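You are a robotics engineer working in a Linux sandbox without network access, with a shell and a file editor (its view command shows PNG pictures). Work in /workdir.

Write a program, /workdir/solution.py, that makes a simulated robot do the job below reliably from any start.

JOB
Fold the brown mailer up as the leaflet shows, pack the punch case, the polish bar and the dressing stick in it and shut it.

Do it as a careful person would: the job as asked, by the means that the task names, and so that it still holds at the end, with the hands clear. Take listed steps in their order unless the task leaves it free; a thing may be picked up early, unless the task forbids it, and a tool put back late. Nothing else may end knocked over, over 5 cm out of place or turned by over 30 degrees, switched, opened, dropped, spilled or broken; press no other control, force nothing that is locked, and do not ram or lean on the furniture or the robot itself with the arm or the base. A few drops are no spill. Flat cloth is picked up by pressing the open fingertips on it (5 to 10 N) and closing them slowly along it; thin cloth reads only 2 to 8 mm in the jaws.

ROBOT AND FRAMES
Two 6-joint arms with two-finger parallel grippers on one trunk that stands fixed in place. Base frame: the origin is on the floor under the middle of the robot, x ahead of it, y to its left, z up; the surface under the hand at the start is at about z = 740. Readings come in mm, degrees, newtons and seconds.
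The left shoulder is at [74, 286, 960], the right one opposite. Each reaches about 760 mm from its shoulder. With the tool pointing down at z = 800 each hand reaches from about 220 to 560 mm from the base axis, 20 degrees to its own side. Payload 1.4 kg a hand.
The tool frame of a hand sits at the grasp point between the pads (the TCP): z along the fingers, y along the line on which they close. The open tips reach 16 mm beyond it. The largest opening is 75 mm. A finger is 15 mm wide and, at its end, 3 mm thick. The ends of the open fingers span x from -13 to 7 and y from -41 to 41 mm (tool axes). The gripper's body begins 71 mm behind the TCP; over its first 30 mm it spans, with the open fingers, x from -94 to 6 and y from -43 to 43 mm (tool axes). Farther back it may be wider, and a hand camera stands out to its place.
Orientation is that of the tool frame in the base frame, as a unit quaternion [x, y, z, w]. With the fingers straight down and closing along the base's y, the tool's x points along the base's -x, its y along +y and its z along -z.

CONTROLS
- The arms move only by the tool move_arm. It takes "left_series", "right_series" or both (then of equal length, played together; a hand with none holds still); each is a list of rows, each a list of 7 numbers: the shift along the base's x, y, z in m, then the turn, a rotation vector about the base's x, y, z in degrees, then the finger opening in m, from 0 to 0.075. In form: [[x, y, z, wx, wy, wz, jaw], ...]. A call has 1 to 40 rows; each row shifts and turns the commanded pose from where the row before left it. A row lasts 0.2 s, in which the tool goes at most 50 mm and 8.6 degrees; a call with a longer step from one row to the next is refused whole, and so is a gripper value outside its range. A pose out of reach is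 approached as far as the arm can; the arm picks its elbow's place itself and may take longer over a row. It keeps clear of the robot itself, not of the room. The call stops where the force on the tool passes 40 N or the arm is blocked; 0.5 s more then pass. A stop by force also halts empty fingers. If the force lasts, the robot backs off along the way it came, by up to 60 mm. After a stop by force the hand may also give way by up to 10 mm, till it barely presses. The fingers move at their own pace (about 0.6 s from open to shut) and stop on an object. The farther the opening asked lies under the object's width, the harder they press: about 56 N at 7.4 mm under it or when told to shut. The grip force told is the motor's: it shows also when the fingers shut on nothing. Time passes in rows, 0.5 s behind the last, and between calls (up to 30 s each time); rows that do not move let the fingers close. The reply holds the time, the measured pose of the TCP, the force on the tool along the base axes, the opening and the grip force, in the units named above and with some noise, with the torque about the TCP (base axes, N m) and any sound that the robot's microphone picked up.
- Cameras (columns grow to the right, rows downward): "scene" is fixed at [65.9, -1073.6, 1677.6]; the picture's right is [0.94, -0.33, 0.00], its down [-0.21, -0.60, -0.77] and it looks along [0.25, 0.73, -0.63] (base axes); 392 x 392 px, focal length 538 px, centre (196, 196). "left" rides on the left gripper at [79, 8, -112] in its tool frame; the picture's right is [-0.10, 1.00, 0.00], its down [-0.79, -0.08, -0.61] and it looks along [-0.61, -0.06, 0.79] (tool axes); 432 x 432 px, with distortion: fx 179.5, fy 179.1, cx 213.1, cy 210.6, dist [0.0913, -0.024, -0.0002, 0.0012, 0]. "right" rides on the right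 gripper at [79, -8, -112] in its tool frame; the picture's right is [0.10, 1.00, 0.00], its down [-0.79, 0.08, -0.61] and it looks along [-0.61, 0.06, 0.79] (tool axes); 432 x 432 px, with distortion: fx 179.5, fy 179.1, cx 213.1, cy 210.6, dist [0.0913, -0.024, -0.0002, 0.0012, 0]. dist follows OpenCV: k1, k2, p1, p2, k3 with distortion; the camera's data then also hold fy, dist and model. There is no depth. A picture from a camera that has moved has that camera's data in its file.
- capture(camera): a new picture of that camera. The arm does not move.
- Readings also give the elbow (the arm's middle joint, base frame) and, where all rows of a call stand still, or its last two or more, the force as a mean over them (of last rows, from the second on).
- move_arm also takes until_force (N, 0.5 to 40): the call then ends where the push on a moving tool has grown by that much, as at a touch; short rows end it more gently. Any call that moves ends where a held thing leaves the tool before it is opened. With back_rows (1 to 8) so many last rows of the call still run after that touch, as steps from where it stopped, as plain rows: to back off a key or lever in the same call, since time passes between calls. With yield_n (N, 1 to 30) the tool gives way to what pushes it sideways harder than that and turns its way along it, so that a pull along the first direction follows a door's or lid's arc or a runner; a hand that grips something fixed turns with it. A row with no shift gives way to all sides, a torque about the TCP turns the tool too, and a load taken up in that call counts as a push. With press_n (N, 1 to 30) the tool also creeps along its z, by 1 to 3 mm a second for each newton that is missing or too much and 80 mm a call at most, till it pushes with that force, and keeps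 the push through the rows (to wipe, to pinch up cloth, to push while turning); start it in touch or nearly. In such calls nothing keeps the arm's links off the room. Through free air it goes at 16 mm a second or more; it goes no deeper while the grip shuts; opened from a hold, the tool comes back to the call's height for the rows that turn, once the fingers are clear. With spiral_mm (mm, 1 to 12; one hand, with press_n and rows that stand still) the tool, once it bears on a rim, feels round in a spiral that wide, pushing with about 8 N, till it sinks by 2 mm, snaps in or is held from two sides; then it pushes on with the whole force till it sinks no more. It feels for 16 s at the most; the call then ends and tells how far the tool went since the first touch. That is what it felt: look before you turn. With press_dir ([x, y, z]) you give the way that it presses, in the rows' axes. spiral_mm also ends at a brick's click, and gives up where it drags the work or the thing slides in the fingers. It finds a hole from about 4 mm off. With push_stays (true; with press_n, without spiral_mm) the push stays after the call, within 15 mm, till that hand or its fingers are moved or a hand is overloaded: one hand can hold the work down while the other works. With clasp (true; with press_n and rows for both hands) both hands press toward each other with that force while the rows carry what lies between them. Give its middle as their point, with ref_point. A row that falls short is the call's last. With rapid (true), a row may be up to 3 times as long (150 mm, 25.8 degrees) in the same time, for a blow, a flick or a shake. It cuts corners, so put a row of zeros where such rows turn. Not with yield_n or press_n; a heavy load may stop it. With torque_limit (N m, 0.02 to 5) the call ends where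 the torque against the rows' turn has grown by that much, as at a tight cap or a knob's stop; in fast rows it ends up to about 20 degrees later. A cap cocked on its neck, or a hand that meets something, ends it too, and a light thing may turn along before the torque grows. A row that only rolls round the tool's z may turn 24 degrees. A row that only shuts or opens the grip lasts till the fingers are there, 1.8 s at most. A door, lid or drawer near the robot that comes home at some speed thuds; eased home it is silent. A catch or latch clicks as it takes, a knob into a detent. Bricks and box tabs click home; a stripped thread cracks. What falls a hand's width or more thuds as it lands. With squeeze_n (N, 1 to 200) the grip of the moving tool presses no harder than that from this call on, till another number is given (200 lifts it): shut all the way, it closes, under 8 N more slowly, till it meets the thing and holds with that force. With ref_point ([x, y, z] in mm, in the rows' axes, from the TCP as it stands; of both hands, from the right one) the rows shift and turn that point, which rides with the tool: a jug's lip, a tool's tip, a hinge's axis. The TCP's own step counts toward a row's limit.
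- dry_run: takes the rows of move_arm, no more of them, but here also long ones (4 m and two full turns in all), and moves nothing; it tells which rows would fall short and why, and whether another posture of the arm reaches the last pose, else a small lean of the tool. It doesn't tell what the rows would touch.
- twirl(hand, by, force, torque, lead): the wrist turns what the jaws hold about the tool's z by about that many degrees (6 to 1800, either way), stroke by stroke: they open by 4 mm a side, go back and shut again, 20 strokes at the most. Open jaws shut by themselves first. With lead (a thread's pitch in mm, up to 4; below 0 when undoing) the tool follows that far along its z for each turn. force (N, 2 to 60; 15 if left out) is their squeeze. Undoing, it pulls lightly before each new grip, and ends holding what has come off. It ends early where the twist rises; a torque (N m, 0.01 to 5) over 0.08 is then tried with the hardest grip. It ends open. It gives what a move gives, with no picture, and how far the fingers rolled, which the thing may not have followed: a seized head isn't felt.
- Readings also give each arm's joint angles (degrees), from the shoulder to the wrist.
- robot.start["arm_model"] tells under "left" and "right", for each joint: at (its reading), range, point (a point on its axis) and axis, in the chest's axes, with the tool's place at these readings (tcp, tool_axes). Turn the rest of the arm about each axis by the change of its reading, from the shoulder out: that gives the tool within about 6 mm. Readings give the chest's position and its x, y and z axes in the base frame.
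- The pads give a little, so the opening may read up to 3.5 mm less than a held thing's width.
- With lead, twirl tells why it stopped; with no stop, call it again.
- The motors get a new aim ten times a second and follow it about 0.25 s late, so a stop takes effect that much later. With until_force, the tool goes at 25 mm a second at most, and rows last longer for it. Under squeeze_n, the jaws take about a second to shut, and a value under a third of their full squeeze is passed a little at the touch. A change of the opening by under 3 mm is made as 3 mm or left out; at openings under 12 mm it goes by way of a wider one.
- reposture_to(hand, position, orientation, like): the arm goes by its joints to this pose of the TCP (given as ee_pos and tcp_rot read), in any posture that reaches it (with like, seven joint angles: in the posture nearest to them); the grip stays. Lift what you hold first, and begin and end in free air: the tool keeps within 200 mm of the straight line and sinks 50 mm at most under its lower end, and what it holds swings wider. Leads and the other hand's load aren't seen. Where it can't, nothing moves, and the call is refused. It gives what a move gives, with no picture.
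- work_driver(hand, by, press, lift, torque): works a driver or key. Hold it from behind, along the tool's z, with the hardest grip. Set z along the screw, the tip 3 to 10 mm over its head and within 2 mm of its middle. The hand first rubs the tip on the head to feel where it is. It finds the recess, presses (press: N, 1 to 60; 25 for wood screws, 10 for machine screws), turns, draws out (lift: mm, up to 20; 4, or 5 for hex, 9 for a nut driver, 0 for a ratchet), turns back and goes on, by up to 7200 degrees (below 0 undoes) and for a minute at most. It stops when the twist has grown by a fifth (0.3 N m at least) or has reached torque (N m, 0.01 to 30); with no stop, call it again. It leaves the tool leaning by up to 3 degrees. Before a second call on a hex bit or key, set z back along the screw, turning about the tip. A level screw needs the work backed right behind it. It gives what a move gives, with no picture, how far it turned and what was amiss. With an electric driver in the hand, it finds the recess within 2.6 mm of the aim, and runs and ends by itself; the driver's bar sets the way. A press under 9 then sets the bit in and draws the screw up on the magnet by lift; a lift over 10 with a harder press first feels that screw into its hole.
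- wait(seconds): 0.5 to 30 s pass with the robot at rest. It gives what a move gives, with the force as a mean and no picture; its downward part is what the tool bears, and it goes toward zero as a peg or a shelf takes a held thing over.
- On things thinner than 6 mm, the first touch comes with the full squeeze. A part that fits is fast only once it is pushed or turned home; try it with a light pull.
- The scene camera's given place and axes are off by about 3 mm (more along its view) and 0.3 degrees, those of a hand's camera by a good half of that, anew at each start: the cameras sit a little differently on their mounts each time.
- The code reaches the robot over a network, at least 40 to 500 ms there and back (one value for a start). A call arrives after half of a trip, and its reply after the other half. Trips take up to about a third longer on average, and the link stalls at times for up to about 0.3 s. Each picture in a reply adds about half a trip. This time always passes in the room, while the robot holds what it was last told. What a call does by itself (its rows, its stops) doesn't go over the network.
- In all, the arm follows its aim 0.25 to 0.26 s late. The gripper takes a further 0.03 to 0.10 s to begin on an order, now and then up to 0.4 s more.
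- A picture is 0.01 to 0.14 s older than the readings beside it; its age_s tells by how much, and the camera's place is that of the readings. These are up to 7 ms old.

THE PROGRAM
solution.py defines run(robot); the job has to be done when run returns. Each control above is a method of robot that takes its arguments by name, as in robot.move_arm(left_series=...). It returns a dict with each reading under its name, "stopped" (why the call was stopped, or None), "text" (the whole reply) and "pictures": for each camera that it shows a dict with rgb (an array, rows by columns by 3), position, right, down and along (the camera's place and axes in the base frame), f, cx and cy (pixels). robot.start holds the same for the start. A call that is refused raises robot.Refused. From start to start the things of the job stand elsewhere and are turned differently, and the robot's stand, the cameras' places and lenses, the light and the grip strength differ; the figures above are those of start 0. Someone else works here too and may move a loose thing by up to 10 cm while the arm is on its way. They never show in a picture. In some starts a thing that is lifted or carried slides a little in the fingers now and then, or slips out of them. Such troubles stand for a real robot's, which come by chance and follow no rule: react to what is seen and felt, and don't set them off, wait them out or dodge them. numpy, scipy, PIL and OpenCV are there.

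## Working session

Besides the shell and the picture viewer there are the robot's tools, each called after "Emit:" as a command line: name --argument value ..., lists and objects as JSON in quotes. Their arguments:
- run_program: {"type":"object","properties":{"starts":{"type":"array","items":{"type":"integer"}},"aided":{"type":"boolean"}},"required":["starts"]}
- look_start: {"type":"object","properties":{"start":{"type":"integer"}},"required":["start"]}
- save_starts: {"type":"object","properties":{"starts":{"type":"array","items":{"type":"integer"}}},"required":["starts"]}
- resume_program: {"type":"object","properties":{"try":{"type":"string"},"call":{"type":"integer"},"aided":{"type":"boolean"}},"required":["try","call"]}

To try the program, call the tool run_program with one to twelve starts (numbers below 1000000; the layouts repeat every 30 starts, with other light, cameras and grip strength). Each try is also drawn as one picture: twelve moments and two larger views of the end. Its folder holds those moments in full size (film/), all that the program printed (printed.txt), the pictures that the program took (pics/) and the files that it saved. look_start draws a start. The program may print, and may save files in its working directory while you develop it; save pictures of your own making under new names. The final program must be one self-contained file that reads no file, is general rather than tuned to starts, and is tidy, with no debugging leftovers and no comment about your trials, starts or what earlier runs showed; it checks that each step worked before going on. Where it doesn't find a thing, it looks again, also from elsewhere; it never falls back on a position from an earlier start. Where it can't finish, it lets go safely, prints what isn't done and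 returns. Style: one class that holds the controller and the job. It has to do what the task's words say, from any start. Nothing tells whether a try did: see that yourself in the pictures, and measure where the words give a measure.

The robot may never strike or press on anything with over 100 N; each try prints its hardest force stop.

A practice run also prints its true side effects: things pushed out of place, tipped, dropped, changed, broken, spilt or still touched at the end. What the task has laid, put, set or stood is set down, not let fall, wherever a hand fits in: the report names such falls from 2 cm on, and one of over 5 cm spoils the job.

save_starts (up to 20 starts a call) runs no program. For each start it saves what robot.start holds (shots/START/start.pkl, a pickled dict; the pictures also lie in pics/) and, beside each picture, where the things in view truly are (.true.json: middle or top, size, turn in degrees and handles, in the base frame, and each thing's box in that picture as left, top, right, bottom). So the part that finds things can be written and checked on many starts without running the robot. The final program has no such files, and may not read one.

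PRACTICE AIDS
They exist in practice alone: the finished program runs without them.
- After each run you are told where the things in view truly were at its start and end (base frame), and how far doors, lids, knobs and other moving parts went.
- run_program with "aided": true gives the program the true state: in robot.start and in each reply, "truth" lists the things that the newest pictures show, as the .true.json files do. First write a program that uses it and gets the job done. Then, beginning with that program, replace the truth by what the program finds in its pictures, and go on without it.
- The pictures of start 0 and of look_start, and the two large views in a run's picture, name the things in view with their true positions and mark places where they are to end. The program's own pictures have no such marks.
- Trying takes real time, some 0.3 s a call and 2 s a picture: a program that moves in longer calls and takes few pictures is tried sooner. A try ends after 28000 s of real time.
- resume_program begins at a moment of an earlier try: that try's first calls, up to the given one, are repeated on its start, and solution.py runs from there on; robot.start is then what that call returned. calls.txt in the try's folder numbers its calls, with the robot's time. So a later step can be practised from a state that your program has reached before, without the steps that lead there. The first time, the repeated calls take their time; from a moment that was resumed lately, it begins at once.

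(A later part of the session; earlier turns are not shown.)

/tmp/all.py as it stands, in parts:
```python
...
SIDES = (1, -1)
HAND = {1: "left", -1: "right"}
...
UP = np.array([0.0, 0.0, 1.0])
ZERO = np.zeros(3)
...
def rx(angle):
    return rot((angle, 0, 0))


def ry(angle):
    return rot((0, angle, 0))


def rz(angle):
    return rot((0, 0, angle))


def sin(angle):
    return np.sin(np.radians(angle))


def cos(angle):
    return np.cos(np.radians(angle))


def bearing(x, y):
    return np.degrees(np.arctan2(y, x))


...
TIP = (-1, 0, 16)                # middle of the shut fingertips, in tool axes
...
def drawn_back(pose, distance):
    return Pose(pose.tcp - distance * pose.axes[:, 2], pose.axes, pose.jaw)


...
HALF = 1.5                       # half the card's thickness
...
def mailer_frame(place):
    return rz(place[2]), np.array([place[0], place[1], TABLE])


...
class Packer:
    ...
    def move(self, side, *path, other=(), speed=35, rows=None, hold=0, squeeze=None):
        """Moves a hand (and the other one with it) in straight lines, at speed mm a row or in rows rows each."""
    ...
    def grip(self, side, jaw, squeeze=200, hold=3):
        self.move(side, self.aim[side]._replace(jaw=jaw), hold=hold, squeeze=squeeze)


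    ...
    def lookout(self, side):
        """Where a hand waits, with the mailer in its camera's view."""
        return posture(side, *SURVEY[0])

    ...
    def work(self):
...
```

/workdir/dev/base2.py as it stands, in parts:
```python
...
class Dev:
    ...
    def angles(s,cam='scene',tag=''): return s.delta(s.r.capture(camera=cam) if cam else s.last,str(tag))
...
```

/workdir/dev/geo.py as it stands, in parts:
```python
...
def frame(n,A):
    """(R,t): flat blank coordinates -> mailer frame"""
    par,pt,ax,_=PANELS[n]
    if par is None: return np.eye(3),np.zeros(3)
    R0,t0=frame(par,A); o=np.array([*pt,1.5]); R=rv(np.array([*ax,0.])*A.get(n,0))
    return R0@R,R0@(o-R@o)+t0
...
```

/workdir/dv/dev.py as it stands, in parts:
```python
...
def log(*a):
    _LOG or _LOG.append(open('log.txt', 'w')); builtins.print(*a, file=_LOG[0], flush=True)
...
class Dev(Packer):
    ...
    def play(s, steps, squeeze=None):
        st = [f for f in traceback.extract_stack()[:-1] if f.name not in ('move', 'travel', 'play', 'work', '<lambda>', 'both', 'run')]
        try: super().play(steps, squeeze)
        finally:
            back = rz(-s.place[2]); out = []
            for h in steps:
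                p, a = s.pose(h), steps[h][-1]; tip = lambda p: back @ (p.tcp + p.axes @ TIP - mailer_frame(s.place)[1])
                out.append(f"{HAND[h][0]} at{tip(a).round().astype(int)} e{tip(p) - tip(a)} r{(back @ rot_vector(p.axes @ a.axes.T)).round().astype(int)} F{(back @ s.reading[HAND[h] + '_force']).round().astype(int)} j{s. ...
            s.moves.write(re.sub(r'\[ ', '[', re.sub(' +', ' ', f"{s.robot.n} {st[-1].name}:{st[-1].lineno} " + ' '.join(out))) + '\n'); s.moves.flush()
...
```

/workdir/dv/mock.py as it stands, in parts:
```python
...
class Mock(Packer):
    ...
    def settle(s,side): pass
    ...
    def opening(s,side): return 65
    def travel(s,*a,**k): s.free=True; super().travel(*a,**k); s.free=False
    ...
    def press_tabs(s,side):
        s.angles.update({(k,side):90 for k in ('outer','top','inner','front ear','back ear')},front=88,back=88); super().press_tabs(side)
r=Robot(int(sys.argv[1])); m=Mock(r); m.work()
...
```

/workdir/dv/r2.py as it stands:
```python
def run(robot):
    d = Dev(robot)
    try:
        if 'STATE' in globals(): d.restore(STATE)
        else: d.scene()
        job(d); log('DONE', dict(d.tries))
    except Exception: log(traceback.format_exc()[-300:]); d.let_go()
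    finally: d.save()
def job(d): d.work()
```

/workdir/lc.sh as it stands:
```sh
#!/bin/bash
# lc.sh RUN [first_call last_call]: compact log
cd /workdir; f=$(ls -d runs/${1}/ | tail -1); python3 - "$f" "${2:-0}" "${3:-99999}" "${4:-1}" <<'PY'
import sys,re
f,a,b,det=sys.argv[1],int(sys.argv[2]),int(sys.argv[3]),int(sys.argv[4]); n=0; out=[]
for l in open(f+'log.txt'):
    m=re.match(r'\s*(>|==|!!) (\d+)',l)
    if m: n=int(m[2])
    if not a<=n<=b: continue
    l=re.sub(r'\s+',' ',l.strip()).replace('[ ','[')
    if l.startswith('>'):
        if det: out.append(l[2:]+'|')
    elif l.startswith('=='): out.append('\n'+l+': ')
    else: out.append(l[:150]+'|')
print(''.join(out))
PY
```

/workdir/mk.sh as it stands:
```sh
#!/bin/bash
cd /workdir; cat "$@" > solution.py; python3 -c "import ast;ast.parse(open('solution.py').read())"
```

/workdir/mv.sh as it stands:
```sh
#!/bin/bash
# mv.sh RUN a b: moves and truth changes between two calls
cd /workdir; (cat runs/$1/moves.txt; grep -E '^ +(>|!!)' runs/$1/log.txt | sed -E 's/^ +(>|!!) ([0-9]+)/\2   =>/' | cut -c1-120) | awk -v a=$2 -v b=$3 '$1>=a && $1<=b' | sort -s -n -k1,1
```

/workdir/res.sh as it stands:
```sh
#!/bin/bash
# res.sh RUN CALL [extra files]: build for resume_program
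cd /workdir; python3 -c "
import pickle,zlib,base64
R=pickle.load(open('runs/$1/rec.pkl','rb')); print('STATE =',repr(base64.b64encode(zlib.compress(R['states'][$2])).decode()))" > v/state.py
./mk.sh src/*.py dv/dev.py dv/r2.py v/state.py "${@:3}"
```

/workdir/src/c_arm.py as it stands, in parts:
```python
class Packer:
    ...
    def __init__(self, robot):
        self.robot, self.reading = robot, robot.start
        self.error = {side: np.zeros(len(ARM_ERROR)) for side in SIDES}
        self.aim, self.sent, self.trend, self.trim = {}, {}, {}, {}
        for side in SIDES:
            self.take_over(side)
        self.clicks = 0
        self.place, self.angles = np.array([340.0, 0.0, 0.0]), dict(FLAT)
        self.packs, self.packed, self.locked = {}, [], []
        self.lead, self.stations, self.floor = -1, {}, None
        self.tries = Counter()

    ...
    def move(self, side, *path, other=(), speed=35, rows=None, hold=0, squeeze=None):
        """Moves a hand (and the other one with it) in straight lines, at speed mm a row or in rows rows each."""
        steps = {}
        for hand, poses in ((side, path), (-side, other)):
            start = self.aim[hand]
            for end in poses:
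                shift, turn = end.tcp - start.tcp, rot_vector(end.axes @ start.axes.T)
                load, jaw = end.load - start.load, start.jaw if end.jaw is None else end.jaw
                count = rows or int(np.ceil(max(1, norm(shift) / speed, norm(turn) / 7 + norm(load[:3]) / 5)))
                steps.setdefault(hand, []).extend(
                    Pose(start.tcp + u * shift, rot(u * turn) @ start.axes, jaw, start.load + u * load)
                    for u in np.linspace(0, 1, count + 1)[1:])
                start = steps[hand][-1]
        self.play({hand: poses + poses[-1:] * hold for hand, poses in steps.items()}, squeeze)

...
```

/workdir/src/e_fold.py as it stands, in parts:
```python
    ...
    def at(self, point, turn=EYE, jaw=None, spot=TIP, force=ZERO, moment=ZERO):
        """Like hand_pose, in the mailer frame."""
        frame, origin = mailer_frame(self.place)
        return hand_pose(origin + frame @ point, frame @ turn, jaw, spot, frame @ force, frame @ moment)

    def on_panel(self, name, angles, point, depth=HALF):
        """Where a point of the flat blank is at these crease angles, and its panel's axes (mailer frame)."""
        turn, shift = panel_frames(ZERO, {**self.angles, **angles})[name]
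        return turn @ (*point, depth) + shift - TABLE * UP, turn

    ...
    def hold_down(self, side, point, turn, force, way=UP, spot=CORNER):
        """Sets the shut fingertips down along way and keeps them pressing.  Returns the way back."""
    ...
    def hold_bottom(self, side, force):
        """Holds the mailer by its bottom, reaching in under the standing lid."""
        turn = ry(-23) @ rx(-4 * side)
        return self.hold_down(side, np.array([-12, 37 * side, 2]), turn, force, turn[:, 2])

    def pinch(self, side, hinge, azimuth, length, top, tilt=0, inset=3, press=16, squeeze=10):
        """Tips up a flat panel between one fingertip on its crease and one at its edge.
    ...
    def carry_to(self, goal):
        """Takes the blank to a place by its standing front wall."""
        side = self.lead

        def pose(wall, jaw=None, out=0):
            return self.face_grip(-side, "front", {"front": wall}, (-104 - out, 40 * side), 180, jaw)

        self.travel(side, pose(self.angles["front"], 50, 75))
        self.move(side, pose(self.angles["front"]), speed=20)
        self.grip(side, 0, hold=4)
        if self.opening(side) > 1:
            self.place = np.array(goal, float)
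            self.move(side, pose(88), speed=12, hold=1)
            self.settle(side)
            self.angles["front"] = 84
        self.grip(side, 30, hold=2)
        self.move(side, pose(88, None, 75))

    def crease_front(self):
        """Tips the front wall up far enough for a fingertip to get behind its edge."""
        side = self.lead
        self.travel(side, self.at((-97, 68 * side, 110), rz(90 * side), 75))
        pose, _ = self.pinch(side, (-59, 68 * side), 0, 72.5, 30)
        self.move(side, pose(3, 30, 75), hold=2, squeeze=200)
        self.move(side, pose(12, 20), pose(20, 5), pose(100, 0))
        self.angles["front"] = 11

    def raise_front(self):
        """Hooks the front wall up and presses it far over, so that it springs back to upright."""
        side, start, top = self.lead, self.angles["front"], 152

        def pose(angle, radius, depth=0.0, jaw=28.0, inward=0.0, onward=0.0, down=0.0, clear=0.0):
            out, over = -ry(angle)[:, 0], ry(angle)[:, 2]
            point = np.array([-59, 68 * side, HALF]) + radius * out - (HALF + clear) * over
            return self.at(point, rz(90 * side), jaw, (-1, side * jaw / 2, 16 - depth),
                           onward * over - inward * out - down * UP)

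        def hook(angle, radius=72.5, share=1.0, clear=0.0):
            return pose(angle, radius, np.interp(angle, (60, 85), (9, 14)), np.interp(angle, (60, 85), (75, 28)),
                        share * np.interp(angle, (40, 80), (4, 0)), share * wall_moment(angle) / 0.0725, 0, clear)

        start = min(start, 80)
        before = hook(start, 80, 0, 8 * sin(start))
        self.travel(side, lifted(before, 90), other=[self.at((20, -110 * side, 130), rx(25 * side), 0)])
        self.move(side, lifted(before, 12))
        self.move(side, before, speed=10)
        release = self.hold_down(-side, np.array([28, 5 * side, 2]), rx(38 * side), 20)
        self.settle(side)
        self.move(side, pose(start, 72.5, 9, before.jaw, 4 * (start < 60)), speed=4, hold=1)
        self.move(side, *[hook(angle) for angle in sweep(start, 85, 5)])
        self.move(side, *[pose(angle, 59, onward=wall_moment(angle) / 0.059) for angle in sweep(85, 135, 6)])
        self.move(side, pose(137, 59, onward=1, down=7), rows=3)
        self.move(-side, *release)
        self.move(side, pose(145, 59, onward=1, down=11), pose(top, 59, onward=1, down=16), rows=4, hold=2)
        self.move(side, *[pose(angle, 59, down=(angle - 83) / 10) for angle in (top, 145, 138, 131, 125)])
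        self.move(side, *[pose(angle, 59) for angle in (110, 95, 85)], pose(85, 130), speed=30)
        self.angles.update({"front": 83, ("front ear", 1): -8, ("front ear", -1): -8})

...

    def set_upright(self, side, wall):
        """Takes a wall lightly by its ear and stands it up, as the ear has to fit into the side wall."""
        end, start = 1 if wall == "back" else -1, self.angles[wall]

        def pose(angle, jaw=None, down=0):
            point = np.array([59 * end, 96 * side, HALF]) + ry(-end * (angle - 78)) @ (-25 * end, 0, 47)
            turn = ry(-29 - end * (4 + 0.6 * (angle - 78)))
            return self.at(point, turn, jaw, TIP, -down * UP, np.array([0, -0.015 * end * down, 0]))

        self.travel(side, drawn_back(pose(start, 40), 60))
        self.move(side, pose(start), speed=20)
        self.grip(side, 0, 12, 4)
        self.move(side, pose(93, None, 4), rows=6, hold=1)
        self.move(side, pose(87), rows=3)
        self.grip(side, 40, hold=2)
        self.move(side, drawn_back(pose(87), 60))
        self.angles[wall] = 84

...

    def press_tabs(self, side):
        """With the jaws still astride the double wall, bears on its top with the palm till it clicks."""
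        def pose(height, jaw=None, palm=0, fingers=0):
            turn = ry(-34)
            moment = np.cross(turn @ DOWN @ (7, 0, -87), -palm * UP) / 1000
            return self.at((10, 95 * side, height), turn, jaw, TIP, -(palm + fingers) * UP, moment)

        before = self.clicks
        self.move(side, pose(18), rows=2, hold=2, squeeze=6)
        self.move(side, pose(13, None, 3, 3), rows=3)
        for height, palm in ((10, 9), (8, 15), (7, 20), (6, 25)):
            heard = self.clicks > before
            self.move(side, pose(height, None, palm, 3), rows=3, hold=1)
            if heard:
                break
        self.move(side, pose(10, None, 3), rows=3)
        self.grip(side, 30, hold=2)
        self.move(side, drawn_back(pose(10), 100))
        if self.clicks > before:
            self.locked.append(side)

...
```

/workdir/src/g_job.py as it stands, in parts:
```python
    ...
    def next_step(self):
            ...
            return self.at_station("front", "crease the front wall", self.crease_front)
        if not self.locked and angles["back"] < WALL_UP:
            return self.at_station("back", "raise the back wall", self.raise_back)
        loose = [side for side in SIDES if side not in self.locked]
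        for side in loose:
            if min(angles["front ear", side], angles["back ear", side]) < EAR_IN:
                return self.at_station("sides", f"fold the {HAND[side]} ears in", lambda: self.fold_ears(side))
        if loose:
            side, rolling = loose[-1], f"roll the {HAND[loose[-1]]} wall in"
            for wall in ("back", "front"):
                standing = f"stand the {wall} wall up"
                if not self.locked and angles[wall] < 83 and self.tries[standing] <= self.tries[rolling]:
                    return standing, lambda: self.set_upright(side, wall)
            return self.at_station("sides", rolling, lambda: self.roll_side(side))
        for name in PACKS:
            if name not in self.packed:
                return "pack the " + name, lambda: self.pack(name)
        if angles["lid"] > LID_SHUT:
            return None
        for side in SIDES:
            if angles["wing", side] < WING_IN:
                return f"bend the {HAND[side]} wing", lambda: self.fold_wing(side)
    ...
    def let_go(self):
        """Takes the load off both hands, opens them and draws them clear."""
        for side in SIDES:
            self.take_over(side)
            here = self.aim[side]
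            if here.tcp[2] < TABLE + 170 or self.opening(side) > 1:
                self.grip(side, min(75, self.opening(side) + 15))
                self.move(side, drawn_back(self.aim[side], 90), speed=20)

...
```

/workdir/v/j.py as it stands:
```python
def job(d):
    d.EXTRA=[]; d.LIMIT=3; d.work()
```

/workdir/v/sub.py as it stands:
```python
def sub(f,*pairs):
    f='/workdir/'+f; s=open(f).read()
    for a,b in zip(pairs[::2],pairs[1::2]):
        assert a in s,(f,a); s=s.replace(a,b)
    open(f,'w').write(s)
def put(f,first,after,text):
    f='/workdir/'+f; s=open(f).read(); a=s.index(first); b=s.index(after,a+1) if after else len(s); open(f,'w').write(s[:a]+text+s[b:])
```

```bash
cd /workdir && cat > v/p.py <<'EOF'
exec(open('v/sub.py').read())
put('src/e_fold.py','    def set_upright(self','    def press_tabs(self','''    def ear_grip(self, side, wall, angle, jaw=None, down=0):
        end = 1 if wall == "back" else -1
        point = np.array([59 * end, 96 * side, HALF]) + ry(-end * (angle - 78)) @ (-25 * end, 0, 47)
        turn = ry(-29 - end * (4 + 0.6 * (angle - 78)))
        return self.at(point, turn, jaw, TIP, -down * UP, np.array([0, -0.015 * end * down, 0]))

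    def hold_upright(self, side, wall):
        """Takes a wall by its ear and stands it up, so that its ears fit into the side walls.  Returns the way back."""
        start = self.angles[wall]
        self.travel(side, drawn_back(self.ear_grip(side, wall, start, 40), 60))
        self.move(side, self.ear_grip(side, wall, start), speed=20)
        self.grip(side, 0, 12, 4)
        self.move(side, self.ear_grip(side, wall, 94, None, 4), rows=6, hold=1)
        self.grip(side, 0, hold=1)
        self.angles[wall] = 86
        eased = self.ear_grip(side, wall, 87)
        return eased, *[eased._replace(jaw=40)] * 3, drawn_back(eased, 60)

    def roll_side(self, side):
        """Raises a side wall, rolls its inner half in over the ears and presses the tabs home."""
        def way(angle):
            return np.array([0, side * cos(angle), sin(angle)])

        def under(outer, top, inner, radius):
            flap = outer + top + inner
            return (np.array([8, 98 * side, HALF]) + 73.3 * way(outer) + 6.9 * way(outer + top)
                    + radius * way(flap) - HALF * way(flap + 90))

        def finger(point, tilt, jaw, force=ZERO, lean=33):
            turn = rz(side * 15 * min(1, tilt / 30) * (lean - 10) / 23) @ ry(-lean) @ rx(-side * tilt)
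            return self.at(point, turn, jaw, (4 * (lean > 12), -side * jaw / 2, 16), force)

        def fork(top, inner, radius):
            point, flap = under(88, top, inner, radius), 88 + top + inner
            wide = abs(point[1] - 101 * side)
            high = np.clip(point[2] - 35, 0, np.sqrt(max(75 ** 2 - wide ** 2, 0)))
            return finger(point, bearing(wide, high), np.hypot(wide, high), 2 * (way(flap + 90) + way(flap))[2] * UP)

        if self.angles["outer", side] + self.angles["top", side] + self.angles["inner", side] < 12:
            self.crease_side(side)
        self.travel(side, finger((8, 270 * side, 60), 50, 0, lean=10))
        release = self.hold_bottom(-side, 10) if self.locked else self.hold_upright(-side, "back")
        self.move(side, finger((8, 262 * side, 7), 50, 0, lean=10), speed=20)
        self.move(side, finger((8, 238 * side, 6), 50, 0, lean=10), speed=8)
        stages = [(3, 2, 18), (15, 5, 20), (30, 7, 22), (45, 8, 22), (65, 8, 22), (80, 8, 22)]
        self.move(side, *[finger(under(*stage, radius) - 4 * way(sum(stage) + 90), 50, 0, 0.83 * way(sum(stage) + 90), lean)
                          for stage, radius, lean in zip(stages, np.linspace(55, 44, 6), np.linspace(10, 33, 6))], speed=12)
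        self.angles.update({("outer", side): 88, ("top", side): 30, ("inner", side): 30})
        self.move(side, finger(under(80, 8, 22, 44) - 2 * way(200), 50, 75, 1.2 * way(200)), hold=2)
        self.move(side, fork(30, 25, 44), fork(55, 28, 46), fork(75, 30, 48), rows=3, squeeze=200)
        if self.locked:
            self.move(-side, *release)
            self.travel(-side, self.lookout(-side))
        self.angles.update({("top", side): 85, ("inner", side): 95})
        closing = [(90, 35, 51), (95, 48, 54), (95, 60, 56), (95, 72, 58), (92, 84, 58), (90, 90, 58)]
        self.move(side, *[fork(*stage) for stage in closing], rows=3)
        self.grip(side, 0)
        if self.opening(side) > 5 and self.press_tabs(side):
            self.locked.append(side)
            self.grip(side, 30, hold=2)
            self.move(side, drawn_back(self.aim[side], 100))
        else:
            self.move(side, *[fork(*stage)._replace(load=np.zeros(6)) for stage in ((60, 100, 50), (55, 70, 46), (45, 50, 44))], rows=3, squeeze=200)
            self.move(side, drawn_back(self.aim[side]._replace(jaw=75), 100), speed=15)
        if self.locked in ([], [side]):
            self.move(-side, *release)

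    def crease_side(self, side):
        """Tips the inner half of a side wall up far enough for the fingertips to get under it."""
        self.travel(side, self.at((-42, 215 * side, 120), ry(-8), 75))
        for _ in range(3):
            pose, held = self.pinch(side, (-45, 178.2 * side), -90 * side, 71.1, 43, 10, 3, 18, 12)
            self.move(side, pose(3, 43, 75), hold=2, squeeze=200)
            self.move(side, pose(18, 30), pose(50, 0))
            if held:
                self.angles["inner", side] = 15
                return
        raise RuntimeError("the side wall slips out of the pinch")

''')
sub('src/e_fold.py','''        """With the jaws still astride the double wall, bears on its top with the palm till it clicks."""''',
'''        """With the jaws still astride the double wall, bears on its top with the palm.  Tells if it clicked."""''',
'''        self.grip(side, 30, hold=2)
        self.move(side, drawn_back(pose(10), 100))
        if self.clicks > before:
            self.locked.append(side)
''','''        return self.clicks > before
''',
'''self.pinch(side, (-59, 68 * side), 0, 72.5, 30)
        self.move(side, pose(3, 30, 75), hold=2, squeeze=200)
        self.move(side, pose(12, 20), pose(20, 5), pose(100, 0))
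        self.angles["front"] = 11''','''self.pinch(side, (-59, 68 * side), 0, 72.5, 40)
        self.move(side, pose(3, 40, 75), hold=2, squeeze=200)
        self.move(side, pose(15, 27), pose(26, 5), pose(100, 0))
        self.angles["front"] = 14''',
'''        side, start, top = self.lead, self.angles["front"], 152''','''        side, start, top = self.lead, self.angles["front"], 156''',
'''        self.move(side, before, speed=10)
        release = self.hold_down(-side, np.array([28, 5 * side, 2]), rx(38 * side), 20)
        self.settle(side)
''','''        release = self.hold_down(-side, np.array([28, 5 * side, 2]), rx(38 * side), 20)
        self.settle(side)
        self.move(side, before, speed=5)
''',
'''pose(145, 59, onward=1, down=11), pose(top, 59, onward=1, down=16), rows=4, hold=2)
        self.move(side, *[pose(angle, 59, down=(angle - 83) / 10) for angle in (top, 145, 138, 131, 125)])''',
'''pose(146, 59, onward=1, down=13), pose(top, 59, onward=1, down=21), rows=4, hold=2)
        self.move(side, *[pose(angle, 59, down=(angle - 83) / 10) for angle in (top, 148, 140, 132, 125)])''')
sub('src/g_job.py','''            side, rolling = loose[-1], f"roll the {HAND[loose[-1]]} wall in"
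            for wall in ("back", "front"):
                standing = f"stand the {wall} wall up"
                if not self.locked and angles[wall] < 83 and self.tries[standing] <= self.tries[rolling]:
                    return standing, lambda: self.set_upright(side, wall)
''','''            side, rolling = loose[-1], f"roll the {HAND[loose[-1]]} wall in"
            if not self.locked and angles["front"] < 82 and self.tries["stand the front wall up"] <= self.tries[rolling]:
                return "stand the front wall up", lambda: self.move(-side, *self.hold_upright(-side, "front"))
''')
EOF
python3 v/p.py; python3 dv/mock.py 2 1 | grep -E 'roll|crease|front|upright'| grep -v press_tabs; ./lc.sh 082_start7 240 270 0 | grep ==|cut -c1-60;  ./lc.sh 082_start20 300 310 0 | grep ==|cut -c1-60
```

```text
== 245 t=456 fold the right ears in: look [390.2 0.5 -0. ] o
== 264 t=506 stand the back wall up: look [390.4 2.6 -1.3] o
== 307 t=515 stand the back wall up: Traceback (most recent call last):
  File "/workdir/dv/mock.py", line 57, in <module>
    r=Robot(int(sys.argv[1])); m=Mock(r); m.work()
                                          ~~~~~~^^
  File "/tmp/all.py", line 1447, in work
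    raise RuntimeError(f"I cannot {what}")
RuntimeError: I cannot roll the right wall in
```

```bash
cd /workdir && sed -i 's/front=88,back=88); super().press_tabs(side)/front=88,back=88); return super().press_tabs(side)/' dv/mock.py && python3 dv/mock.py 2 1 | grep -E 'roll|crease|front|upright'| grep -vE 'press_tabs.*rack/.\.(top|outer)[^h]*$' | cut -c1-200; ./res.sh 082_start7 264 v/j.py
```

```text
crease_front:941 l joint=2
raise_front:971 hands=3
raise_front:972 hands=3
crease_side:1118/pinch:879 r rack/r.front_ear=5 r rack/r.back_ear=5 l arm/l.wing=3 l arm/lid=3 l rack/l.front_ear=6 l rack/l.back_ear=6
roll_side:1086/crease_side:1119 r rack/r.front_ear=6 r rack/r.back_ear=0 l rack/l.back_ear=0 l arm/lid=5
roll_side:1106 r rack/r.outer=4 r rack/r.top=2 r rack/r.inner=3 l rack/l.outer=4 l rack/l.top=2 l rack/l.inner=3
roll_side:1086/crease_side:1120 l arm/lid=4
roll_side:1098 r rack/r.inner=6
{'slide the punch case': 2, 'slide the dressing stick': 1, 'take the blank to where I crease the front wall': 1, 'crease the front wall': 1, 'raise the front wall': 1, 'take the blank to where I raise
```

```bash
cd /workdir && python3 - <<'EOF'
exec(open('/workdir/v/sub.py').read())
sub('src/e_fold.py','(-45, 178.2 * side), -90 * side, 71.1, 43,','(-50, 178.2 * side), -90 * side, 71.1, 39,','pose(3, 43, 75), hold=2','pose(3, 38, 75), hold=2','pose(18, 30), pose(50, 0)','pose(16, 27), pose(50, 0)','"inner", side] = 15','"inner", side] = 13','< 12:\n            self.crease_side','< 11:\n            self.crease_side',
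'0, 72.5, 40)','0, 72.5, 38)','pose(3, 40, 75)','pose(3, 38, 75)','self.angles["front"] = 14','self.angles["front"] = 13')
EOF
python3 dv/mock.py 2 1 | grep -E 'crease_'| cut -c1-200; ./res.sh 082_start7 264 v/j.py
```

```text
crease_front:941 l joint=5
roll_side:1086/crease_side:1119 r rack/r.back_ear=0 l rack/l.back_ear=1
```

Emit:
resume_program --try "082_start7" --call 264 --aided true

```text
start 7: the program ran to its end; ended at 663 s after 76 calls; force stops 1, the hardest at 41 N; side effects: none; picture: runs/083_start7/film.png
truly, at the start (base frame, mm): brown mailer middle [411.0, -13.0, 741.0], turned -62.0 degrees; punch case middle [592.0, 372.0, 748.0], turned -73.0 degrees; brown mailer inside top [414.0, -12.0, 743.0], turned -62.0 degrees; polish bar middle [364.0, -326.0, 748.0], turned 78.0 degrees; dressing stick middle [617.0, -187.0, 748.0], turned -50.0 degrees; brown mailer left outer wall middle [348.0, 106.0, 741.0], turned to -0.0 degrees (shut 90.0, open 0.0); brown mailer left wall top middle [329.0, 141.0, 741.0], turned to 0.0 degrees (shut 90.0, open 0.0); brown mailer left inner wall middle [311.0, 176.0, 741.0], turned to 0.0 degrees (shut 90.0, open 0.0); brown mailer left front ear middle [271.0, 50.0, 741.0], turned to -0.0 degrees (shut 90.0, open 0.0); brown mailer left back ear middle [437.0, 138.0, 741.0], turned to 0.0 degrees (shut 90.0, open 0.0); brown mailer right front ear middle [384.0, -165.0, 741.0], turned to -0.0 degrees (shut 90.0, open 0.0); brown mailer front wall middle [327.0, -58.0, 741.0], turned to -0.0 degrees (shut 90.0, open 0.0); brown mailer back wall middle [495.0, 31.0, 741.0], turned to -0.0 degrees (shut 90.0, open 0.0); brown mailer left lid wing middle [525.0, 176.0, 741.0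], turned to 0.0 degrees (shut 90.0, open 0.0); brown mailer right wall top middle [493.0, -168.0, 741.0], turned to 0.0 degrees (shut 90.0, open 0.0); brown mailer right outer wall middle [474.0, -133.0, 741.0], turned to -0.0 degrees (shut 90.0, open 0.0)
truly, at the end (base frame, mm): brown mailer middle [318.0, -107.0, 803.0], turned -82.0 degrees; punch case middle [543.0, 350.0, 748.0], turned -74.0 degrees; brown mailer inside top [320.0, -106.0, 799.0], turned -82.0 degrees; polish bar middle [371.0, -396.0, 748.0], turned 79.0 degrees; dressing stick middle [537.0, -354.0, 748.0], turned -61.0 degrees; brown mailer right front ear middle [364.0, -198.0, 840.0], turned to 87.4 degrees (shut 90.0, open 0.0); brown mailer front wall middle [345.0, -105.0, 869.0], turned to 85.3 degrees (shut 90.0, open 0.0); brown mailer right outer wall middle [364.0, -222.0, 803.0], turned to 51.6 degrees (shut 90.0, open 0.0); brown mailer right inner wall middle [409.0, -204.0, 810.0], turned to 62.6 degrees (shut 90.0, open 0.0); brown mailer right wall top middle [398.0, -240.0, 807.0], turned to 45.6 degrees (shut 90.0, open 0.0); brown mailer right back ear middle [376.0, -198.0, 767.0], turned to 80.4 degrees (shut 90.0, open 0.0); brown mailer left inner wall middle [288.0, 105.0, 810.0], turned to 0.7 degrees (shut 90.0, open 0.0); brown mailer left wall top middle [293.0, 66.0, 808.0], turned to 0.5 degrees (shut 90.0, open 0.0); brown mailer left front ear middle [336.0, -7.0, 847.0], turned to 84.5 degrees (shut 90.0, open 0.0); brown mailer back wall middle [363.0, -98.0, 745.0], turned to 81.7 degrees (shut 90.0, open 0.0); brown mailer left outer wall middle [299.0, 27.0, 807.0], turned to -0.4 degrees (shut 90.0, open 0.0)
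truly, parts that move: brown mailer left outer wall turns from 90 (shut) to 0 (open) degrees: -0 at the start, -0.4 to 2.5 on the way, -0.4 at the end; brown mailer left wall top turns from 90 (shut) to 0 (open) degrees: 0 at the start, -0.1 to 0.5 on the way, 0.5 at the end; brown mailer left inner wall turns from 90 (shut) to 0 (open) degrees: 0 at the start, 0 to 0.7 on the way, 0.7 at the end; brown mailer left front ear turns from 90 (shut) to 0 (open) degrees: -0 at the start, -21.7 to 161.3 on the way, 84.5 at the end; brown mailer left back ear turns from 90 (shut) to 0 (open) degrees: 0 at the start, -36.7 to 151.7 on the way, 79.8 at the end; brown mailer right front ear turns from 90 (shut) to 0 (open) degrees: -0 at the start, -21.7 to 164.9 on the way, 87.4 at the end; brown mailer front wall turns from 90 (shut) to 0 (open) degrees: -0 at the start, -0 to 146.9 on the way, 85.3 at the end; brown mailer back wall turns from 90 (shut) to 0 (open) degrees: -0 at the start, -0.1 to 148.7 on the way, 81.7 at the end
While I roll the right wall in: the arm was stopped: stopped in row 3 (right hand): the force on the tool passed its limit at 41 N (the readings are from after the stop); the commanded pose is now the measured one
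```

```bash
cd /workdir && ./lc.sh 083_start7 264 285 | cut -c1-400;  ./mv.sh 083_start7 286 320 | grep -v settle | cut -c1-130
```

```text
== 264 t=508 stand the front wall up: 265 front=79 back=69|267 lfrea=90|268 front=89|270 front=85 lfrea=86|look [388.5 1.7 -0.3] off truth [-0.3 0.1 -0.3] moved [-1.7 1.2 -0.2]|
== 274 t=525 roll the right wall in: 283 rin=9 m=[389 -9 0]|284 rbaea=85 rin=39|285 rin=13|
286 crease_side:1116 r at[-42 -219 51] e[-2.8 -0.1 -1.6] r[0 0 0] F[1 2 1] j75
286   => rbaea=80
287 roll_side:1083 r at[9 -270 60] e[2. 0. 0.] r[0 0 0] F[2 0 0] j0
288 hold_upright:1052 l at[14 96 105] e[-1. 0.9 -1.2] r[0 0 0] F[0 0 1] j40
289 hold_upright:1053 l at[42 96 52] e[1.4 0.6 0.3] r[0 0 0] F[2 -2 -2] j40
290 grip:726 l at[42 96 52] e[3.3 -0.9 0.2] r[-1 0 0] F[1 0 0] j2
290   => lbaea=88
291 hold_upright:1055 l at[22 96 40] e[6.8 -2.2 5.9] r[-1 -2 0] F[3 -1 3] j2
291   => back=86
292 grip:726 l at[22 96 40] e[6.7 -2. 5.8] r[-1 -2 1] F[1 -1 4] j2
293 roll_side:1085 r at[9 -262 7] e[-0.9 1.9 -1.7] r[0 0 0] F[2 -1 2] j0
294 roll_side:1086 r at[9 -238 6] e[1.1 -1.5 -1.3] r[0 0 0] F[2 -3 -1] j0
294   => rin=16
295 roll_side:1088 r at[12 -102 127] e[0.3 0. -1.6] r[0 0 0] F[2 -1 1] j0
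295   => rbaea=88 rou=77 rto=8 rin=27
296 roll_side:1091 r at[21 -128 102] e[-0.5 1.1 -1.6] r[0 0 0] F[0 1 2] j75
296   => rou=80 rin=24
297 roll_side:1092 r at[14 -76 57] e[3.3 -1.5 0.2] r[0 0 -1] F[-3 -2 2] j63
297   => rou=90 rto=64 rin=39
298 roll_side:1098 r at[12 -96 20] e[2.2 4.5 5.3] r[0 -1 1] F[1 1 0] j9
298   => rto=70 rin=110 m=[391  -5   0]
298   => ['stopped in row 18 (right hand): the held thing left the tool; the commanded pose is now the measured one']
299 grip:726 r at[14 -91 25] e[-0.2 -0.2 -0.2] r[0 0 0] F[1 1 -1] j8
300 press_tabs:1130 r at[10 -95 18] e[4.7 3.4 6.9] r[0 -1 1] F[0 0 6] j8
301 press_tabs:1131 r at[10 -95 13] e[4.3 3. 11.3] r[0 -1 1] F[-1 0 14] j8
302 press_tabs:1134 r at[10 -95 10] e[4.2 2.2 13.8] r[0 -2 1] F[-6 -3 23] j8
303 press_tabs:1134 r at[10 -95 8] e[2.7 0.9 11.5] r[-1 -2 1] F[-6 -2 28] j8
304 press_tabs:1134 r at[10 -95 7] e[2.4 0.4 12.2] r[-1 -2 1] F[-9 -4 32] j9
305 press_tabs:1134 r at[10 -95 6] e[6.5 3.8 18.2] r[-1 -4 1] F[-1 -1 1] j9
305   => ['stopped in row 3 (right hand): the force on the tool passed its limit at 41 N (the readings are from after th
306 grip:726 l at[32 100 48] e[-1. -0.3 -0.3] r[0 0 0] F[-1 1 0] j17
306   => lbaea=82
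307 let_go:1433 l at[-32 97 111] e[-0.1 -1.9 1.6] r[0 0 0] F[5 -3 0] j17
308 grip:726 r at[16 -91 24] e[-0.5 -0.1 -1.1] r[0 0 0] F[-1 0 0] j24
308   => rin=98 m=[392 -10   0]
309 let_go:1433 r at[-39 -90 96] e[-5.4 -5.8 -9.6] r[-1 2 0] F[4 2 -2] j24
309   => m=[342 -21  -6] tilt=12
310 withdraw:745 l at[-19 188 190] e[-0.3 -0.7 -1.1] r[0 0 0] F[-2 0 -1] j0 r at[-18 -192 190] e[-4.7 -8. -8. ] r[-2 1 1] F[-1 0 -
310   => rin=111 m=[ 332 -119    5] tilt=44
311   => tilt=44
312   => tilt=44
313   => tilt=44
314 carry_to:921 r at[-69 -40 121] e[-4.6 -3.9 -5.8] r[-1 -1 1] F[2 0 2] j50
314   => back=78 lbaea=80 rou=52 rto=46 rin=63 m=[ 302 -108   11] tilt=74
315 carry_to:922 r at[-63 -40 46] e[-6.1 -5.7 -7. ] r[-2 -1 0] F[-4 -1 2] j50
315   => back=82 m=[ 318 -106    8] tilt=81
316 grip:726 r at[-63 -40 46] e[-5. -5.7 -7.7] r[-1 -1 0] F[0 0 1] j0
316   => tilt=82
317 grip:726 r at[-63 -40 46] e[-4.8 -6.9 -7.5] r[-1 -1 0] F[0 0 1] j30
317   => tilt=82
318 carry_to:930 r at[-63 -40 121] e[-5.6 -3.2 -6.5] r[-1 -1 1] F[-3 -2 -2] j30
318   => tilt=82
319 withdraw:745 l at[76 294 190] e[0.1 -0.6 -0.7] r[0 0 0] F[-2 0 -1] j0 r at[28 -83 190] e[-5.4 -2.7 -6.3] r[-1 1 1] F[-3 2 0] j
319   => tilt=82
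320   => tilt=82
```

```bash
cd /workdir && grep -E "^(sq|down|9|15|20|25|free|\(90|\(92|\(95|\(75|up)|!!" runs/061*/log.txt | cut -c1-190 | head -16; grep -E "^ *(298|299|300|301|302)\b" runs/083_start7/calls.txt | cut -c1-250; ls runs/083_start7
```

```text
   !! ['heard: click, click']
   !! ['stopped in row 5 (left hand): the held thing left the tool; the commanded pose is now the measured one']
   !! ['heard: click, click']
298 581.9 s move_arm
299 583.8 s move_arm
300 585.5 s move_arm
301 587.0 s move_arm
302 588.7 s move_arm
calls.txt
film
film.png
log.txt
moves.txt
pics
printed.txt
rec.pkl
solution.py
```

```bash
cd /workdir && grep -B7 -A1 "heard" runs/061*/log.txt | cut -c1-170 | head -30
```

```text
   > 452  bw=82.6 riw=109.7 rwt=70.4
   > 452 4 
t454.6 r tip[  -5.3 -103.2    8.6] err[-13.9  -7.7   1.5] [-2.2  2.4  0.1] F[-4.7, -4.0, 23.5] jaw 9.5 
   > 455  riw=105.2 rwt=74.9
   > 455 10 
t456.9 r tip[  -6.3 -104.     6.5] err[-14.9  -8.4   0.4] [-2.7  2.5  0.2] F[-2.2, -2.2, 28.7] jaw 9.5 
   > 457  riw=100.7 rwt=79.6
   !! ['heard: click, click']
   > 457 16 
--
   > 523 (90, 90, 58) 
t525.2 l tip[ 8.9 90.8 19.6] err[ 0.1 -1.   0.1] [-0.1 -0.1 -0.1] F[0.3, -0.8, -0.2] jaw 8.5 
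   > 525  lwt=71.6
   > 525 sq 
   > 528  m=[387, 9, 749, 0, 1]
t529.8 l tip[ -3.  101.6  11.4] err[-11.6   6.3   0.3] [1.2 2.4 0.3] F[-3.4, 2.5, 14.7] jaw 9.5 
   > 530  liw=99.6 lwt=80.7 m=[378, 10, 741, 0, 0]
   !! ['heard: click, click']
   > 530 down 
```

```bash
cd /workdir && cat > v/p.py <<'EOF'
exec(open('v/sub.py').read())
sub('src/e_fold.py','''        start = self.angles[wall]
        self.travel(side, drawn_back(self.ear_grip(side, wall, start, 40), 60))''','''        start, end = (87, 87) if self.locked else (self.angles[wall], 94)
        self.travel(side, drawn_back(self.ear_grip(side, wall, start, 40), 60))''',
'self.ear_grip(side, wall, 94, None, 4), rows=6, hold=1)','self.ear_grip(side, wall, end, None, 4), rows=6, hold=1)',
'self.hold_bottom(-side, 10) if self.locked else self.hold_upright(-side, "back")','self.hold_upright(-side, "back")',
'''        if self.locked:
            self.move(-side, *release)
            self.travel(-side, self.lookout(-side))
''','',
'''(95, 72, 58), (92, 84, 58), (90, 90, 58)]''','''(95, 72, 58), (92, 84, 58)]''',
'''        self.grip(side, 0)
        if self.opening(side) > 5 and self.press_tabs(side):''','''        self.move(side, fork(90, 90, 58)._replace(jaw=0), hold=5, squeeze=6)
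        if self.opening(side) > 5 and self.press_tabs(side):''',
'''        if self.locked in ([], [side]):
            self.move(-side, *release)
''','''        self.move(-side, *release)
''',
'''        self.move(side, pose(18), rows=2, hold=2, squeeze=6)
        self.move(side, pose(13, None, 3, 3), rows=3)
        for height, palm in ((10, 9), (8, 15), (7, 20), (6, 25)):
            heard = self.clicks > before
            self.move(side, pose(height, None, palm, 3), rows=3, hold=1)
''','''        self.move(side, pose(18), pose(13, None, 3, 4), rows=3)
        for palm in (8, 13, 17, 21, 24, 27):
            heard = self.clicks > before
            self.move(side, pose(max(7, self.tip(side)[2] - 4), None, palm, 3), rows=3, hold=1)
''','def pose(height, jaw=None, palm=0, fingers=0):','def pose(height, palm=0, fingers=0):','''turn, jaw, TIP, -(palm''','''turn, None, TIP, -(palm''',
'pose(13, None, 3, 4)','pose(13, 3, 4)','- 4), None, palm, 3)','- 4), palm, 3)','pose(10, None, 3), rows=3)','pose(10, 3), rows=3)',
'''    def on_panel(self''','''    def tip(self, side):
        """Where a hand's fingertips are in the mailer frame."""
        (frame, origin), pose = mailer_frame(self.place), self.pose(side)
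        return (pose.tcp + pose.axes @ TIP - origin) @ frame

    def on_panel(self''')
sub('src/c_arm.py','''        steps = {}
        for hand, poses in ((side, path), (-side, other)):
            start = self.aim[hand]
            for end in poses:
                shift,''','''        steps, self.busy = {}, side
        for hand, poses in ((side, path), (-side, other)):
            start = self.aim[hand]
            for end in poses:
                shift,''','        self.clicks = 0\n','        self.clicks, self.busy = 0, 1\n')
sub('src/g_job.py','''draws them clear."""
        for side in SIDES:''','''draws them clear, the one that holds the mailer last."""
        for side in (self.busy, -self.busy):''','self.opening(side) + 15','self.opening(side) + 25')
sub('dv/dev.py','''j{s.opening(h):.0f}")''','''j{s.opening(h):.1f}/{s.reading[HAND[h] + '_gripper_force']:.0f}")''')
EOF
python3 v/p.py; python3 dv/mock.py 2 1 | grep -E 'roll|upright'| grep -vE 'press_tabs.*rack/.\.(top|outer)[^h]*$' | cut -c1-160; ./res.sh 083_start7 274 v/j.py
```

```text
roll_side:1091/crease_side:1120 r rack/r.back_ear=0 l rack/l.back_ear=1
roll_side:1108 r rack/r.outer=4 r rack/r.top=2 r rack/r.inner=3 l rack/l.outer=4 l rack/l.top=2 l rack/l.inner=3
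{'slide the punch case': 2, 'slide the dressing stick': 1, 'take the blank to where I crease the front wall': 1, 'crease the front wall': 1, 'raise the front wa
```

Emit:
resume_program --try "083_start7" --call 274 --aided true

```text
start 7: the program ran to its end; ended at 783 s after 124 calls; force stops 0; side effects: none; picture: runs/084_start7/film.png
truly, at the start (base frame, mm): brown mailer middle [411.0, -13.0, 741.0], turned -62.0 degrees; punch case middle [592.0, 372.0, 748.0], turned -73.0 degrees; brown mailer inside top [414.0, -12.0, 743.0], turned -62.0 degrees; polish bar middle [364.0, -326.0, 748.0], turned 78.0 degrees; dressing stick middle [617.0, -187.0, 748.0], turned -50.0 degrees; brown mailer left outer wall middle [348.0, 106.0, 741.0], turned to -0.0 degrees (shut 90.0, open 0.0); brown mailer left wall top middle [329.0, 141.0, 741.0], turned to 0.0 degrees (shut 90.0, open 0.0); brown mailer left inner wall middle [311.0, 176.0, 741.0], turned to 0.0 degrees (shut 90.0, open 0.0); brown mailer left front ear middle [271.0, 50.0, 741.0], turned to -0.0 degrees (shut 90.0, open 0.0); brown mailer left back ear middle [437.0, 138.0, 741.0], turned to 0.0 degrees (shut 90.0, open 0.0); brown mailer right front ear middle [384.0, -165.0, 741.0], turned to -0.0 degrees (shut 90.0, open 0.0); brown mailer front wall middle [327.0, -58.0, 741.0], turned to -0.0 degrees (shut 90.0, open 0.0); brown mailer back wall middle [495.0, 31.0, 741.0], turned to -0.0 degrees (shut 90.0, open 0.0); brown mailer left lid wing middle [525.0, 176.0, 741.0], turned to 0.0 degrees (shut 90.0, open 0.0); brown mailer right wall top middle [493.0, -168.0, 741.0], turned to 0.0 degrees (shut 90.0, open 0.0); brown mailer right outer wall middle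 [474.0, -133.0, 741.0], turned to -0.0 degrees (shut 90.0, open 0.0)
truly, at the end (base frame, mm): brown mailer middle [386.0, -7.0, 741.0], turned -93.0 degrees; punch case middle [543.0, 350.0, 748.0], turned -74.0 degrees; brown mailer inside top [390.0, -7.0, 743.0], turned -93.0 degrees; polish bar middle [371.0, -396.0, 748.0], turned 79.0 degrees; dressing stick middle [537.0, -354.0, 748.0], turned -61.0 degrees; brown mailer right inner wall middle [377.0, -169.0, 799.0], turned to 53.2 degrees (shut 90.0, open 0.0); brown mailer right lid wing middle [484.0, -126.0, 864.0], turned to -1.4 degrees (shut 90.0, open 0.0); brown mailer left lid wing middle [501.0, 101.0, 862.0], turned to -14.4 degrees (shut 90.0, open 0.0); brown mailer right wall top middle [377.0, -178.0, 762.0], turned to 39.6 degrees (shut 90.0, open 0.0); brown mailer left front ear middle [355.0, 92.0, 779.0], turned to 85.6 degrees (shut 90.0, open 0.0); brown mailer right front ear middle [345.0, -101.0, 779.0], turned to 87.4 degrees (shut 90.0, open 0.0); brown mailer right back ear middle [427.0, -106.0, 783.0], turned to 84.9 degrees (shut 90.0, open 0.0); brown mailer left back ear middle [437.0, 90.0, 783.0], turned to 80.3 degrees (shut 90.0, open 0.0); brown mailer right outer wall middle [379.0, -140.0, 750.0], turned to 13.6 degrees (shut 90.0, open 0.0); brown mailer left inner wall middle [397.0, 207.0, 742.0], turned to 0.0 degrees (shut 90.0, open 0.0); brown mailer left wall top middle [395.0, 168.0, 742.0], turned to -0.0 degrees (shut 90.0, open 0.0)
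truly, parts that move: brown mailer left outer wall turns from 90 (shut) to 0 (open) degrees: -0 at the start, -0 to 0.6 on the way, 0 at the end; brown mailer left wall top turns from 90 (shut) to 0 (open) degrees: 0 at the start, -0.1 to 0 on the way, -0 at the end; brown mailer left inner wall turns from 90 (shut) to 0 (open) degrees: 0 at the start, 0 to 0 on the way, 0 at the end; brown mailer left front ear turns from 90 (shut) to 0 (open) degrees: -0 at the start, -0 to 90 on the way, 85.6 at the end; brown mailer left back ear turns from 90 (shut) to 0 (open) degrees: 0 at the start, 0 to 103.8 on the way, 80.3 at the end; brown mailer right front ear turns from 90 (shut) to 0 (open) degrees: -0 at the start, -0 to 97.9 on the way, 87.4 at the end; brown mailer front wall turns from 90 (shut) to 0 (open) degrees: -0 at the start, -0 to 89 on the way, 85 at the end; brown mailer back wall turns from 90 (shut) to 0 (open) degrees: -0 at the start, -0 to 88.5 on the way, 70.6 at the end
```

```bash
cd /workdir && ./mv.sh 084_start7 297 309 | grep -v settle | cut -c1-130;  ./lc.sh 084_start7 310 400 | sed -E 's/look \[[^]]*\] off truth \[[^]]*\] //' | cut -c1-500
```

```text
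297 press_tabs:1134 r at[10 -95 20] e[5.4 4.7 3.1] r[0 -1 0] F[-2 -2 10] j17.2/8
298 press_tabs:1134 r at[10 -95 19] e[4.9 4.3 2.1] r[0 -1 0] F[-2 -1 14] j17.4/9
299 press_tabs:1134 r at[10 -95 17] e[4. 3.9 -3.7] r[0 -1 -1] F[1 1 16] j17.2/3
299   => rin=99
300 press_tabs:1134 r at[10 -95 10] e[2.2 1.6 -0.3] r[0 -1 -1] F[-2 -1 26] j17.2/3
301 press_tabs:1134 r at[10 -95 7] e[0.8 1.1 1.4] r[0 0 -1] F[-1 0 31] j17.2/3
302 press_tabs:1134 r at[10 -95 7] e[0.7 0.6 1.3] r[0 0 -1] F[0 0 32] j17.2/3
303 press_tabs:1137 r at[10 -95 10] e[6. 6.1 4.6] r[1 -2 -1] F[-1 -1 5] j17.2/3
304 roll_side:1107 r at[17 -80 63] e[-0.4 -2.1 -3.4] r[-1 0 0] F[-3 0 1] j66.3/0
304   => rou=74 rto=50 rin=59
305 roll_side:1108 r at[-39 -134 126] e[-0.2 2.4 -0.8] r[0 0 0] F[4 1 0] j75.0/0
305   => lbaea=92 rfrea=87 rou=50 m=[388  -4  -3]
306 roll_side:1109 l at[-10 96 91] e[-0. 0.8 -1. ] r[0 0 0] F[3 -2 -2] j40.0/0
306   => lbaea=80
307 withdraw:745 l at[-19 188 190] e[2.3 -0.3 -0.6] r[0 0 0] F[-2 -1 0] j0.0/43 r at[-18 -192 190] e[0.1 1.1 -0.4] r[0 0 0] F[-4 1
307   => rbaea=80

== 310 t=602 roll the right wall in: 312 back=80|314 lbaea=90|315 back=85 m=[388 -7 0]|321 rfrea=95 rbaea=95 rto=58|322 lid=-4 rbaea=108 rto=56 rin=63|323 rbaea=118 rou=54|324 rbaea=87 rou=46 m=[382 -3 -3]|325 lbaea=104 rbaea=78 rto=50 rin=59 m=[363 12 -16]|326 lbaea=80 rfrea=87 rou=40 m=[371 6 -9]|moved [-16.1 11.6 -7.4]|
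== 330 t=648 take the blank to where I roll the right wall in: 331 back=79|334 m=[391 -9 -1]|335 front=88|339 front=86 back=76 lid=-1|moved [-0.8 0.9 -0.1]|
== 344 t=671 roll the right wall in: 348 lbaea=90|349 back=88|353 rbaea=84|355 rfrea=92 rou=42 rto=59 rin=62 m=[395 -9 1]|356 rbaea=89|358 rfrea=86 rbaea=74 rou=16 rto=50 rin=58 m=[387 -7 -3]|363 rbaea=71|366 rfrea=77 rbaea=50 rou=-0 m=[389 -12 -1]|367 front=81 rbaea=62 rin=51 m=[386 -10 -3]|368 lbaea=80 rto=40|369 rou=14|moved [-6.8 -0.9 -1.6]|
== 372 t=729 fold the right ears in: 373 back=80|380 rbaea=78 rou=9 rto=72 rin=70|381 back=71 rfrea=98 rbaea=152 rou=18 rto=77 rin=86|382 front=77 rfrea=88 rbaea=85 rou=13 rto=40 rin=53|moved [0.1 2. 0.4]|
== 388 t=763 stand the front wall up: 391 lfrea=90 m=[386 -6 -3]|392 front=88|394 front=85 lfrea=86|moved [-0.7 0.9 -0.5]|
== 398 t=781 roll the right wall in: DONE {'slide the punch case': 1, 'slide the polish bar': 2, 'slide the dressing stick': 2, 'take the blank to where I crease the front wall': 1, 'crea|
```

```bash
cd /workdir && cat > v/j2.py <<'EOF'
def job(d):
    d.EXTRA=[]; d.LIMIT=3
    old=d.press_tabs
    def press(side):
        def rd(t): log('   T',t,d.opening(side),d.reading['right_gripper_force'],d.robot.angles['top',side],d.robot.angles['inner',side])
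        rd('sq6')
        for jaw,sq,hold in ((0,200,4),(0,6,4),(0,6,8),(10.5,200,5),(15,200,3),(9,200,4),(15,200,3),(8,200,4),(15,200,3),(0,12,6),(15,200,3),(0,16,6),(0,3,6),(15,200,3),(8.5,200,4)):
            d.grip(side,jaw,sq,hold); rd((jaw,sq,hold))
        return old(side)
    d.press_tabs=press; d.STOP=('left wall',); d.LIMIT=1; d.work()
EOF
./res.sh 083_start7 274 v/j2.py
```

```text
(no output)
```

Emit:
resume_program --try "083_start7" --call 274 --aided true

```text
start 7: the program ran to its end; ended at 655 s after 62 calls; force stops 0; side effects: none; picture: runs/085_start7/film.png
truly, at the start (base frame, mm): brown mailer middle [411.0, -13.0, 741.0], turned -62.0 degrees; punch case middle [592.0, 372.0, 748.0], turned -73.0 degrees; brown mailer inside top [414.0, -12.0, 743.0], turned -62.0 degrees; polish bar middle [364.0, -326.0, 748.0], turned 78.0 degrees; dressing stick middle [617.0, -187.0, 748.0], turned -50.0 degrees; brown mailer left outer wall middle [348.0, 106.0, 741.0], turned to -0.0 degrees (shut 90.0, open 0.0); brown mailer left wall top middle [329.0, 141.0, 741.0], turned to 0.0 degrees (shut 90.0, open 0.0); brown mailer left inner wall middle [311.0, 176.0, 741.0], turned to 0.0 degrees (shut 90.0, open 0.0); brown mailer left front ear middle [271.0, 50.0, 741.0], turned to -0.0 degrees (shut 90.0, open 0.0); brown mailer left back ear middle [437.0, 138.0, 741.0], turned to 0.0 degrees (shut 90.0, open 0.0); brown mailer right front ear middle [384.0, -165.0, 741.0], turned to -0.0 degrees (shut 90.0, open 0.0); brown mailer front wall middle [327.0, -58.0, 741.0], turned to -0.0 degrees (shut 90.0, open 0.0); brown mailer back wall middle [495.0, 31.0, 741.0], turned to -0.0 degrees (shut 90.0, open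 0.0); brown mailer left lid wing middle [525.0, 176.0, 741.0], turned to 0.0 degrees (shut 90.0, open 0.0); brown mailer right wall top middle [493.0, -168.0, 741.0], turned to 0.0 degrees (shut 90.0, open 0.0); brown mailer right outer wall middle [474.0, -133.0, 741.0], turned to -0.0 degrees (shut 90.0, open 0.0)
truly, at the end (base frame, mm): brown mailer middle [386.0, -10.0, 741.0], turned -90.0 degrees; punch case middle [543.0, 350.0, 748.0], turned -74.0 degrees; brown mailer inside top [390.0, -10.0, 743.0], turned -90.0 degrees; polish bar middle [371.0, -396.0, 748.0], turned 79.0 degrees; dressing stick middle [537.0, -354.0, 748.0], turned -61.0 degrees; brown mailer right lid wing middle [450.0, -125.0, 872.0], turned to 0.1 degrees (shut 90.0, open 0.0); brown mailer left lid wing middle [459.0, 103.0, 871.0], turned to -14.4 degrees (shut 90.0, open 0.0); brown mailer right wall top middle [385.0, -105.0, 815.0], turned to 80.4 degrees (shut 90.0, open 0.0); brown mailer right outer wall middle [385.0, -109.0, 778.0], turned to 89.7 degrees (shut 90.0, open 0.0); brown mailer right front ear middle [351.0, -105.0, 778.0], turned to 89.5 degrees (shut 90.0, open 0.0); brown mailer right inner wall middle [385.0, -102.0, 780.0], turned to 99.0 degrees (shut 90.0, open 0.0); brown mailer left front ear middle [353.0, 87.0, 778.0], turned to 85.1 degrees (shut 90.0, open 0.0); brown mailer left back ear middle [421.0, 89.0, 778.0], turned to 80.6 degrees (shut 90.0, open 0.0); brown mailer right back ear middle [419.0, -106.0, 778.0], turned to 89.5 degrees (shut 90.0, open 0.0); brown mailer left inner wall middle [387.0, 204.0, 742.0], turned to 0.0 degrees (shut 90.0, open 0.0); brown mailer left wall top middle [387.0, 165.0, 742.0], turned to -0.1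 degrees (shut 90.0, open 0.0)
truly, parts that move: brown mailer left outer wall turns from 90 (shut) to 0 (open) degrees: -0 at the start, -0 to 0.3 on the way, 0 at the end; brown mailer left wall top turns from 90 (shut) to 0 (open) degrees: 0 at the start, -0.1 to 0 on the way, -0.1 at the end; brown mailer left inner wall turns from 90 (shut) to 0 (open) degrees: 0 at the start, 0 to 0 on the way, 0 at the end; brown mailer left front ear turns from 90 (shut) to 0 (open) degrees: -0 at the start, -0 to 85.6 on the way, 85.1 at the end; brown mailer left back ear turns from 90 (shut) to 0 (open) degrees: 0 at the start, 0 to 89.8 on the way, 80.6 at the end; brown mailer right front ear turns from 90 (shut) to 0 (open) degrees: -0 at the start, -0 to 90 on the way, 89.5 at the end; brown mailer front wall turns from 90 (shut) to 0 (open) degrees: -0 at the start, -0 to 87.9 on the way, 87.9 at the end; brown mailer back wall turns from 90 (shut) to 0 (open) degrees: -0 at the start, -0 to 86.9 on the way, 86.9 at the end
```

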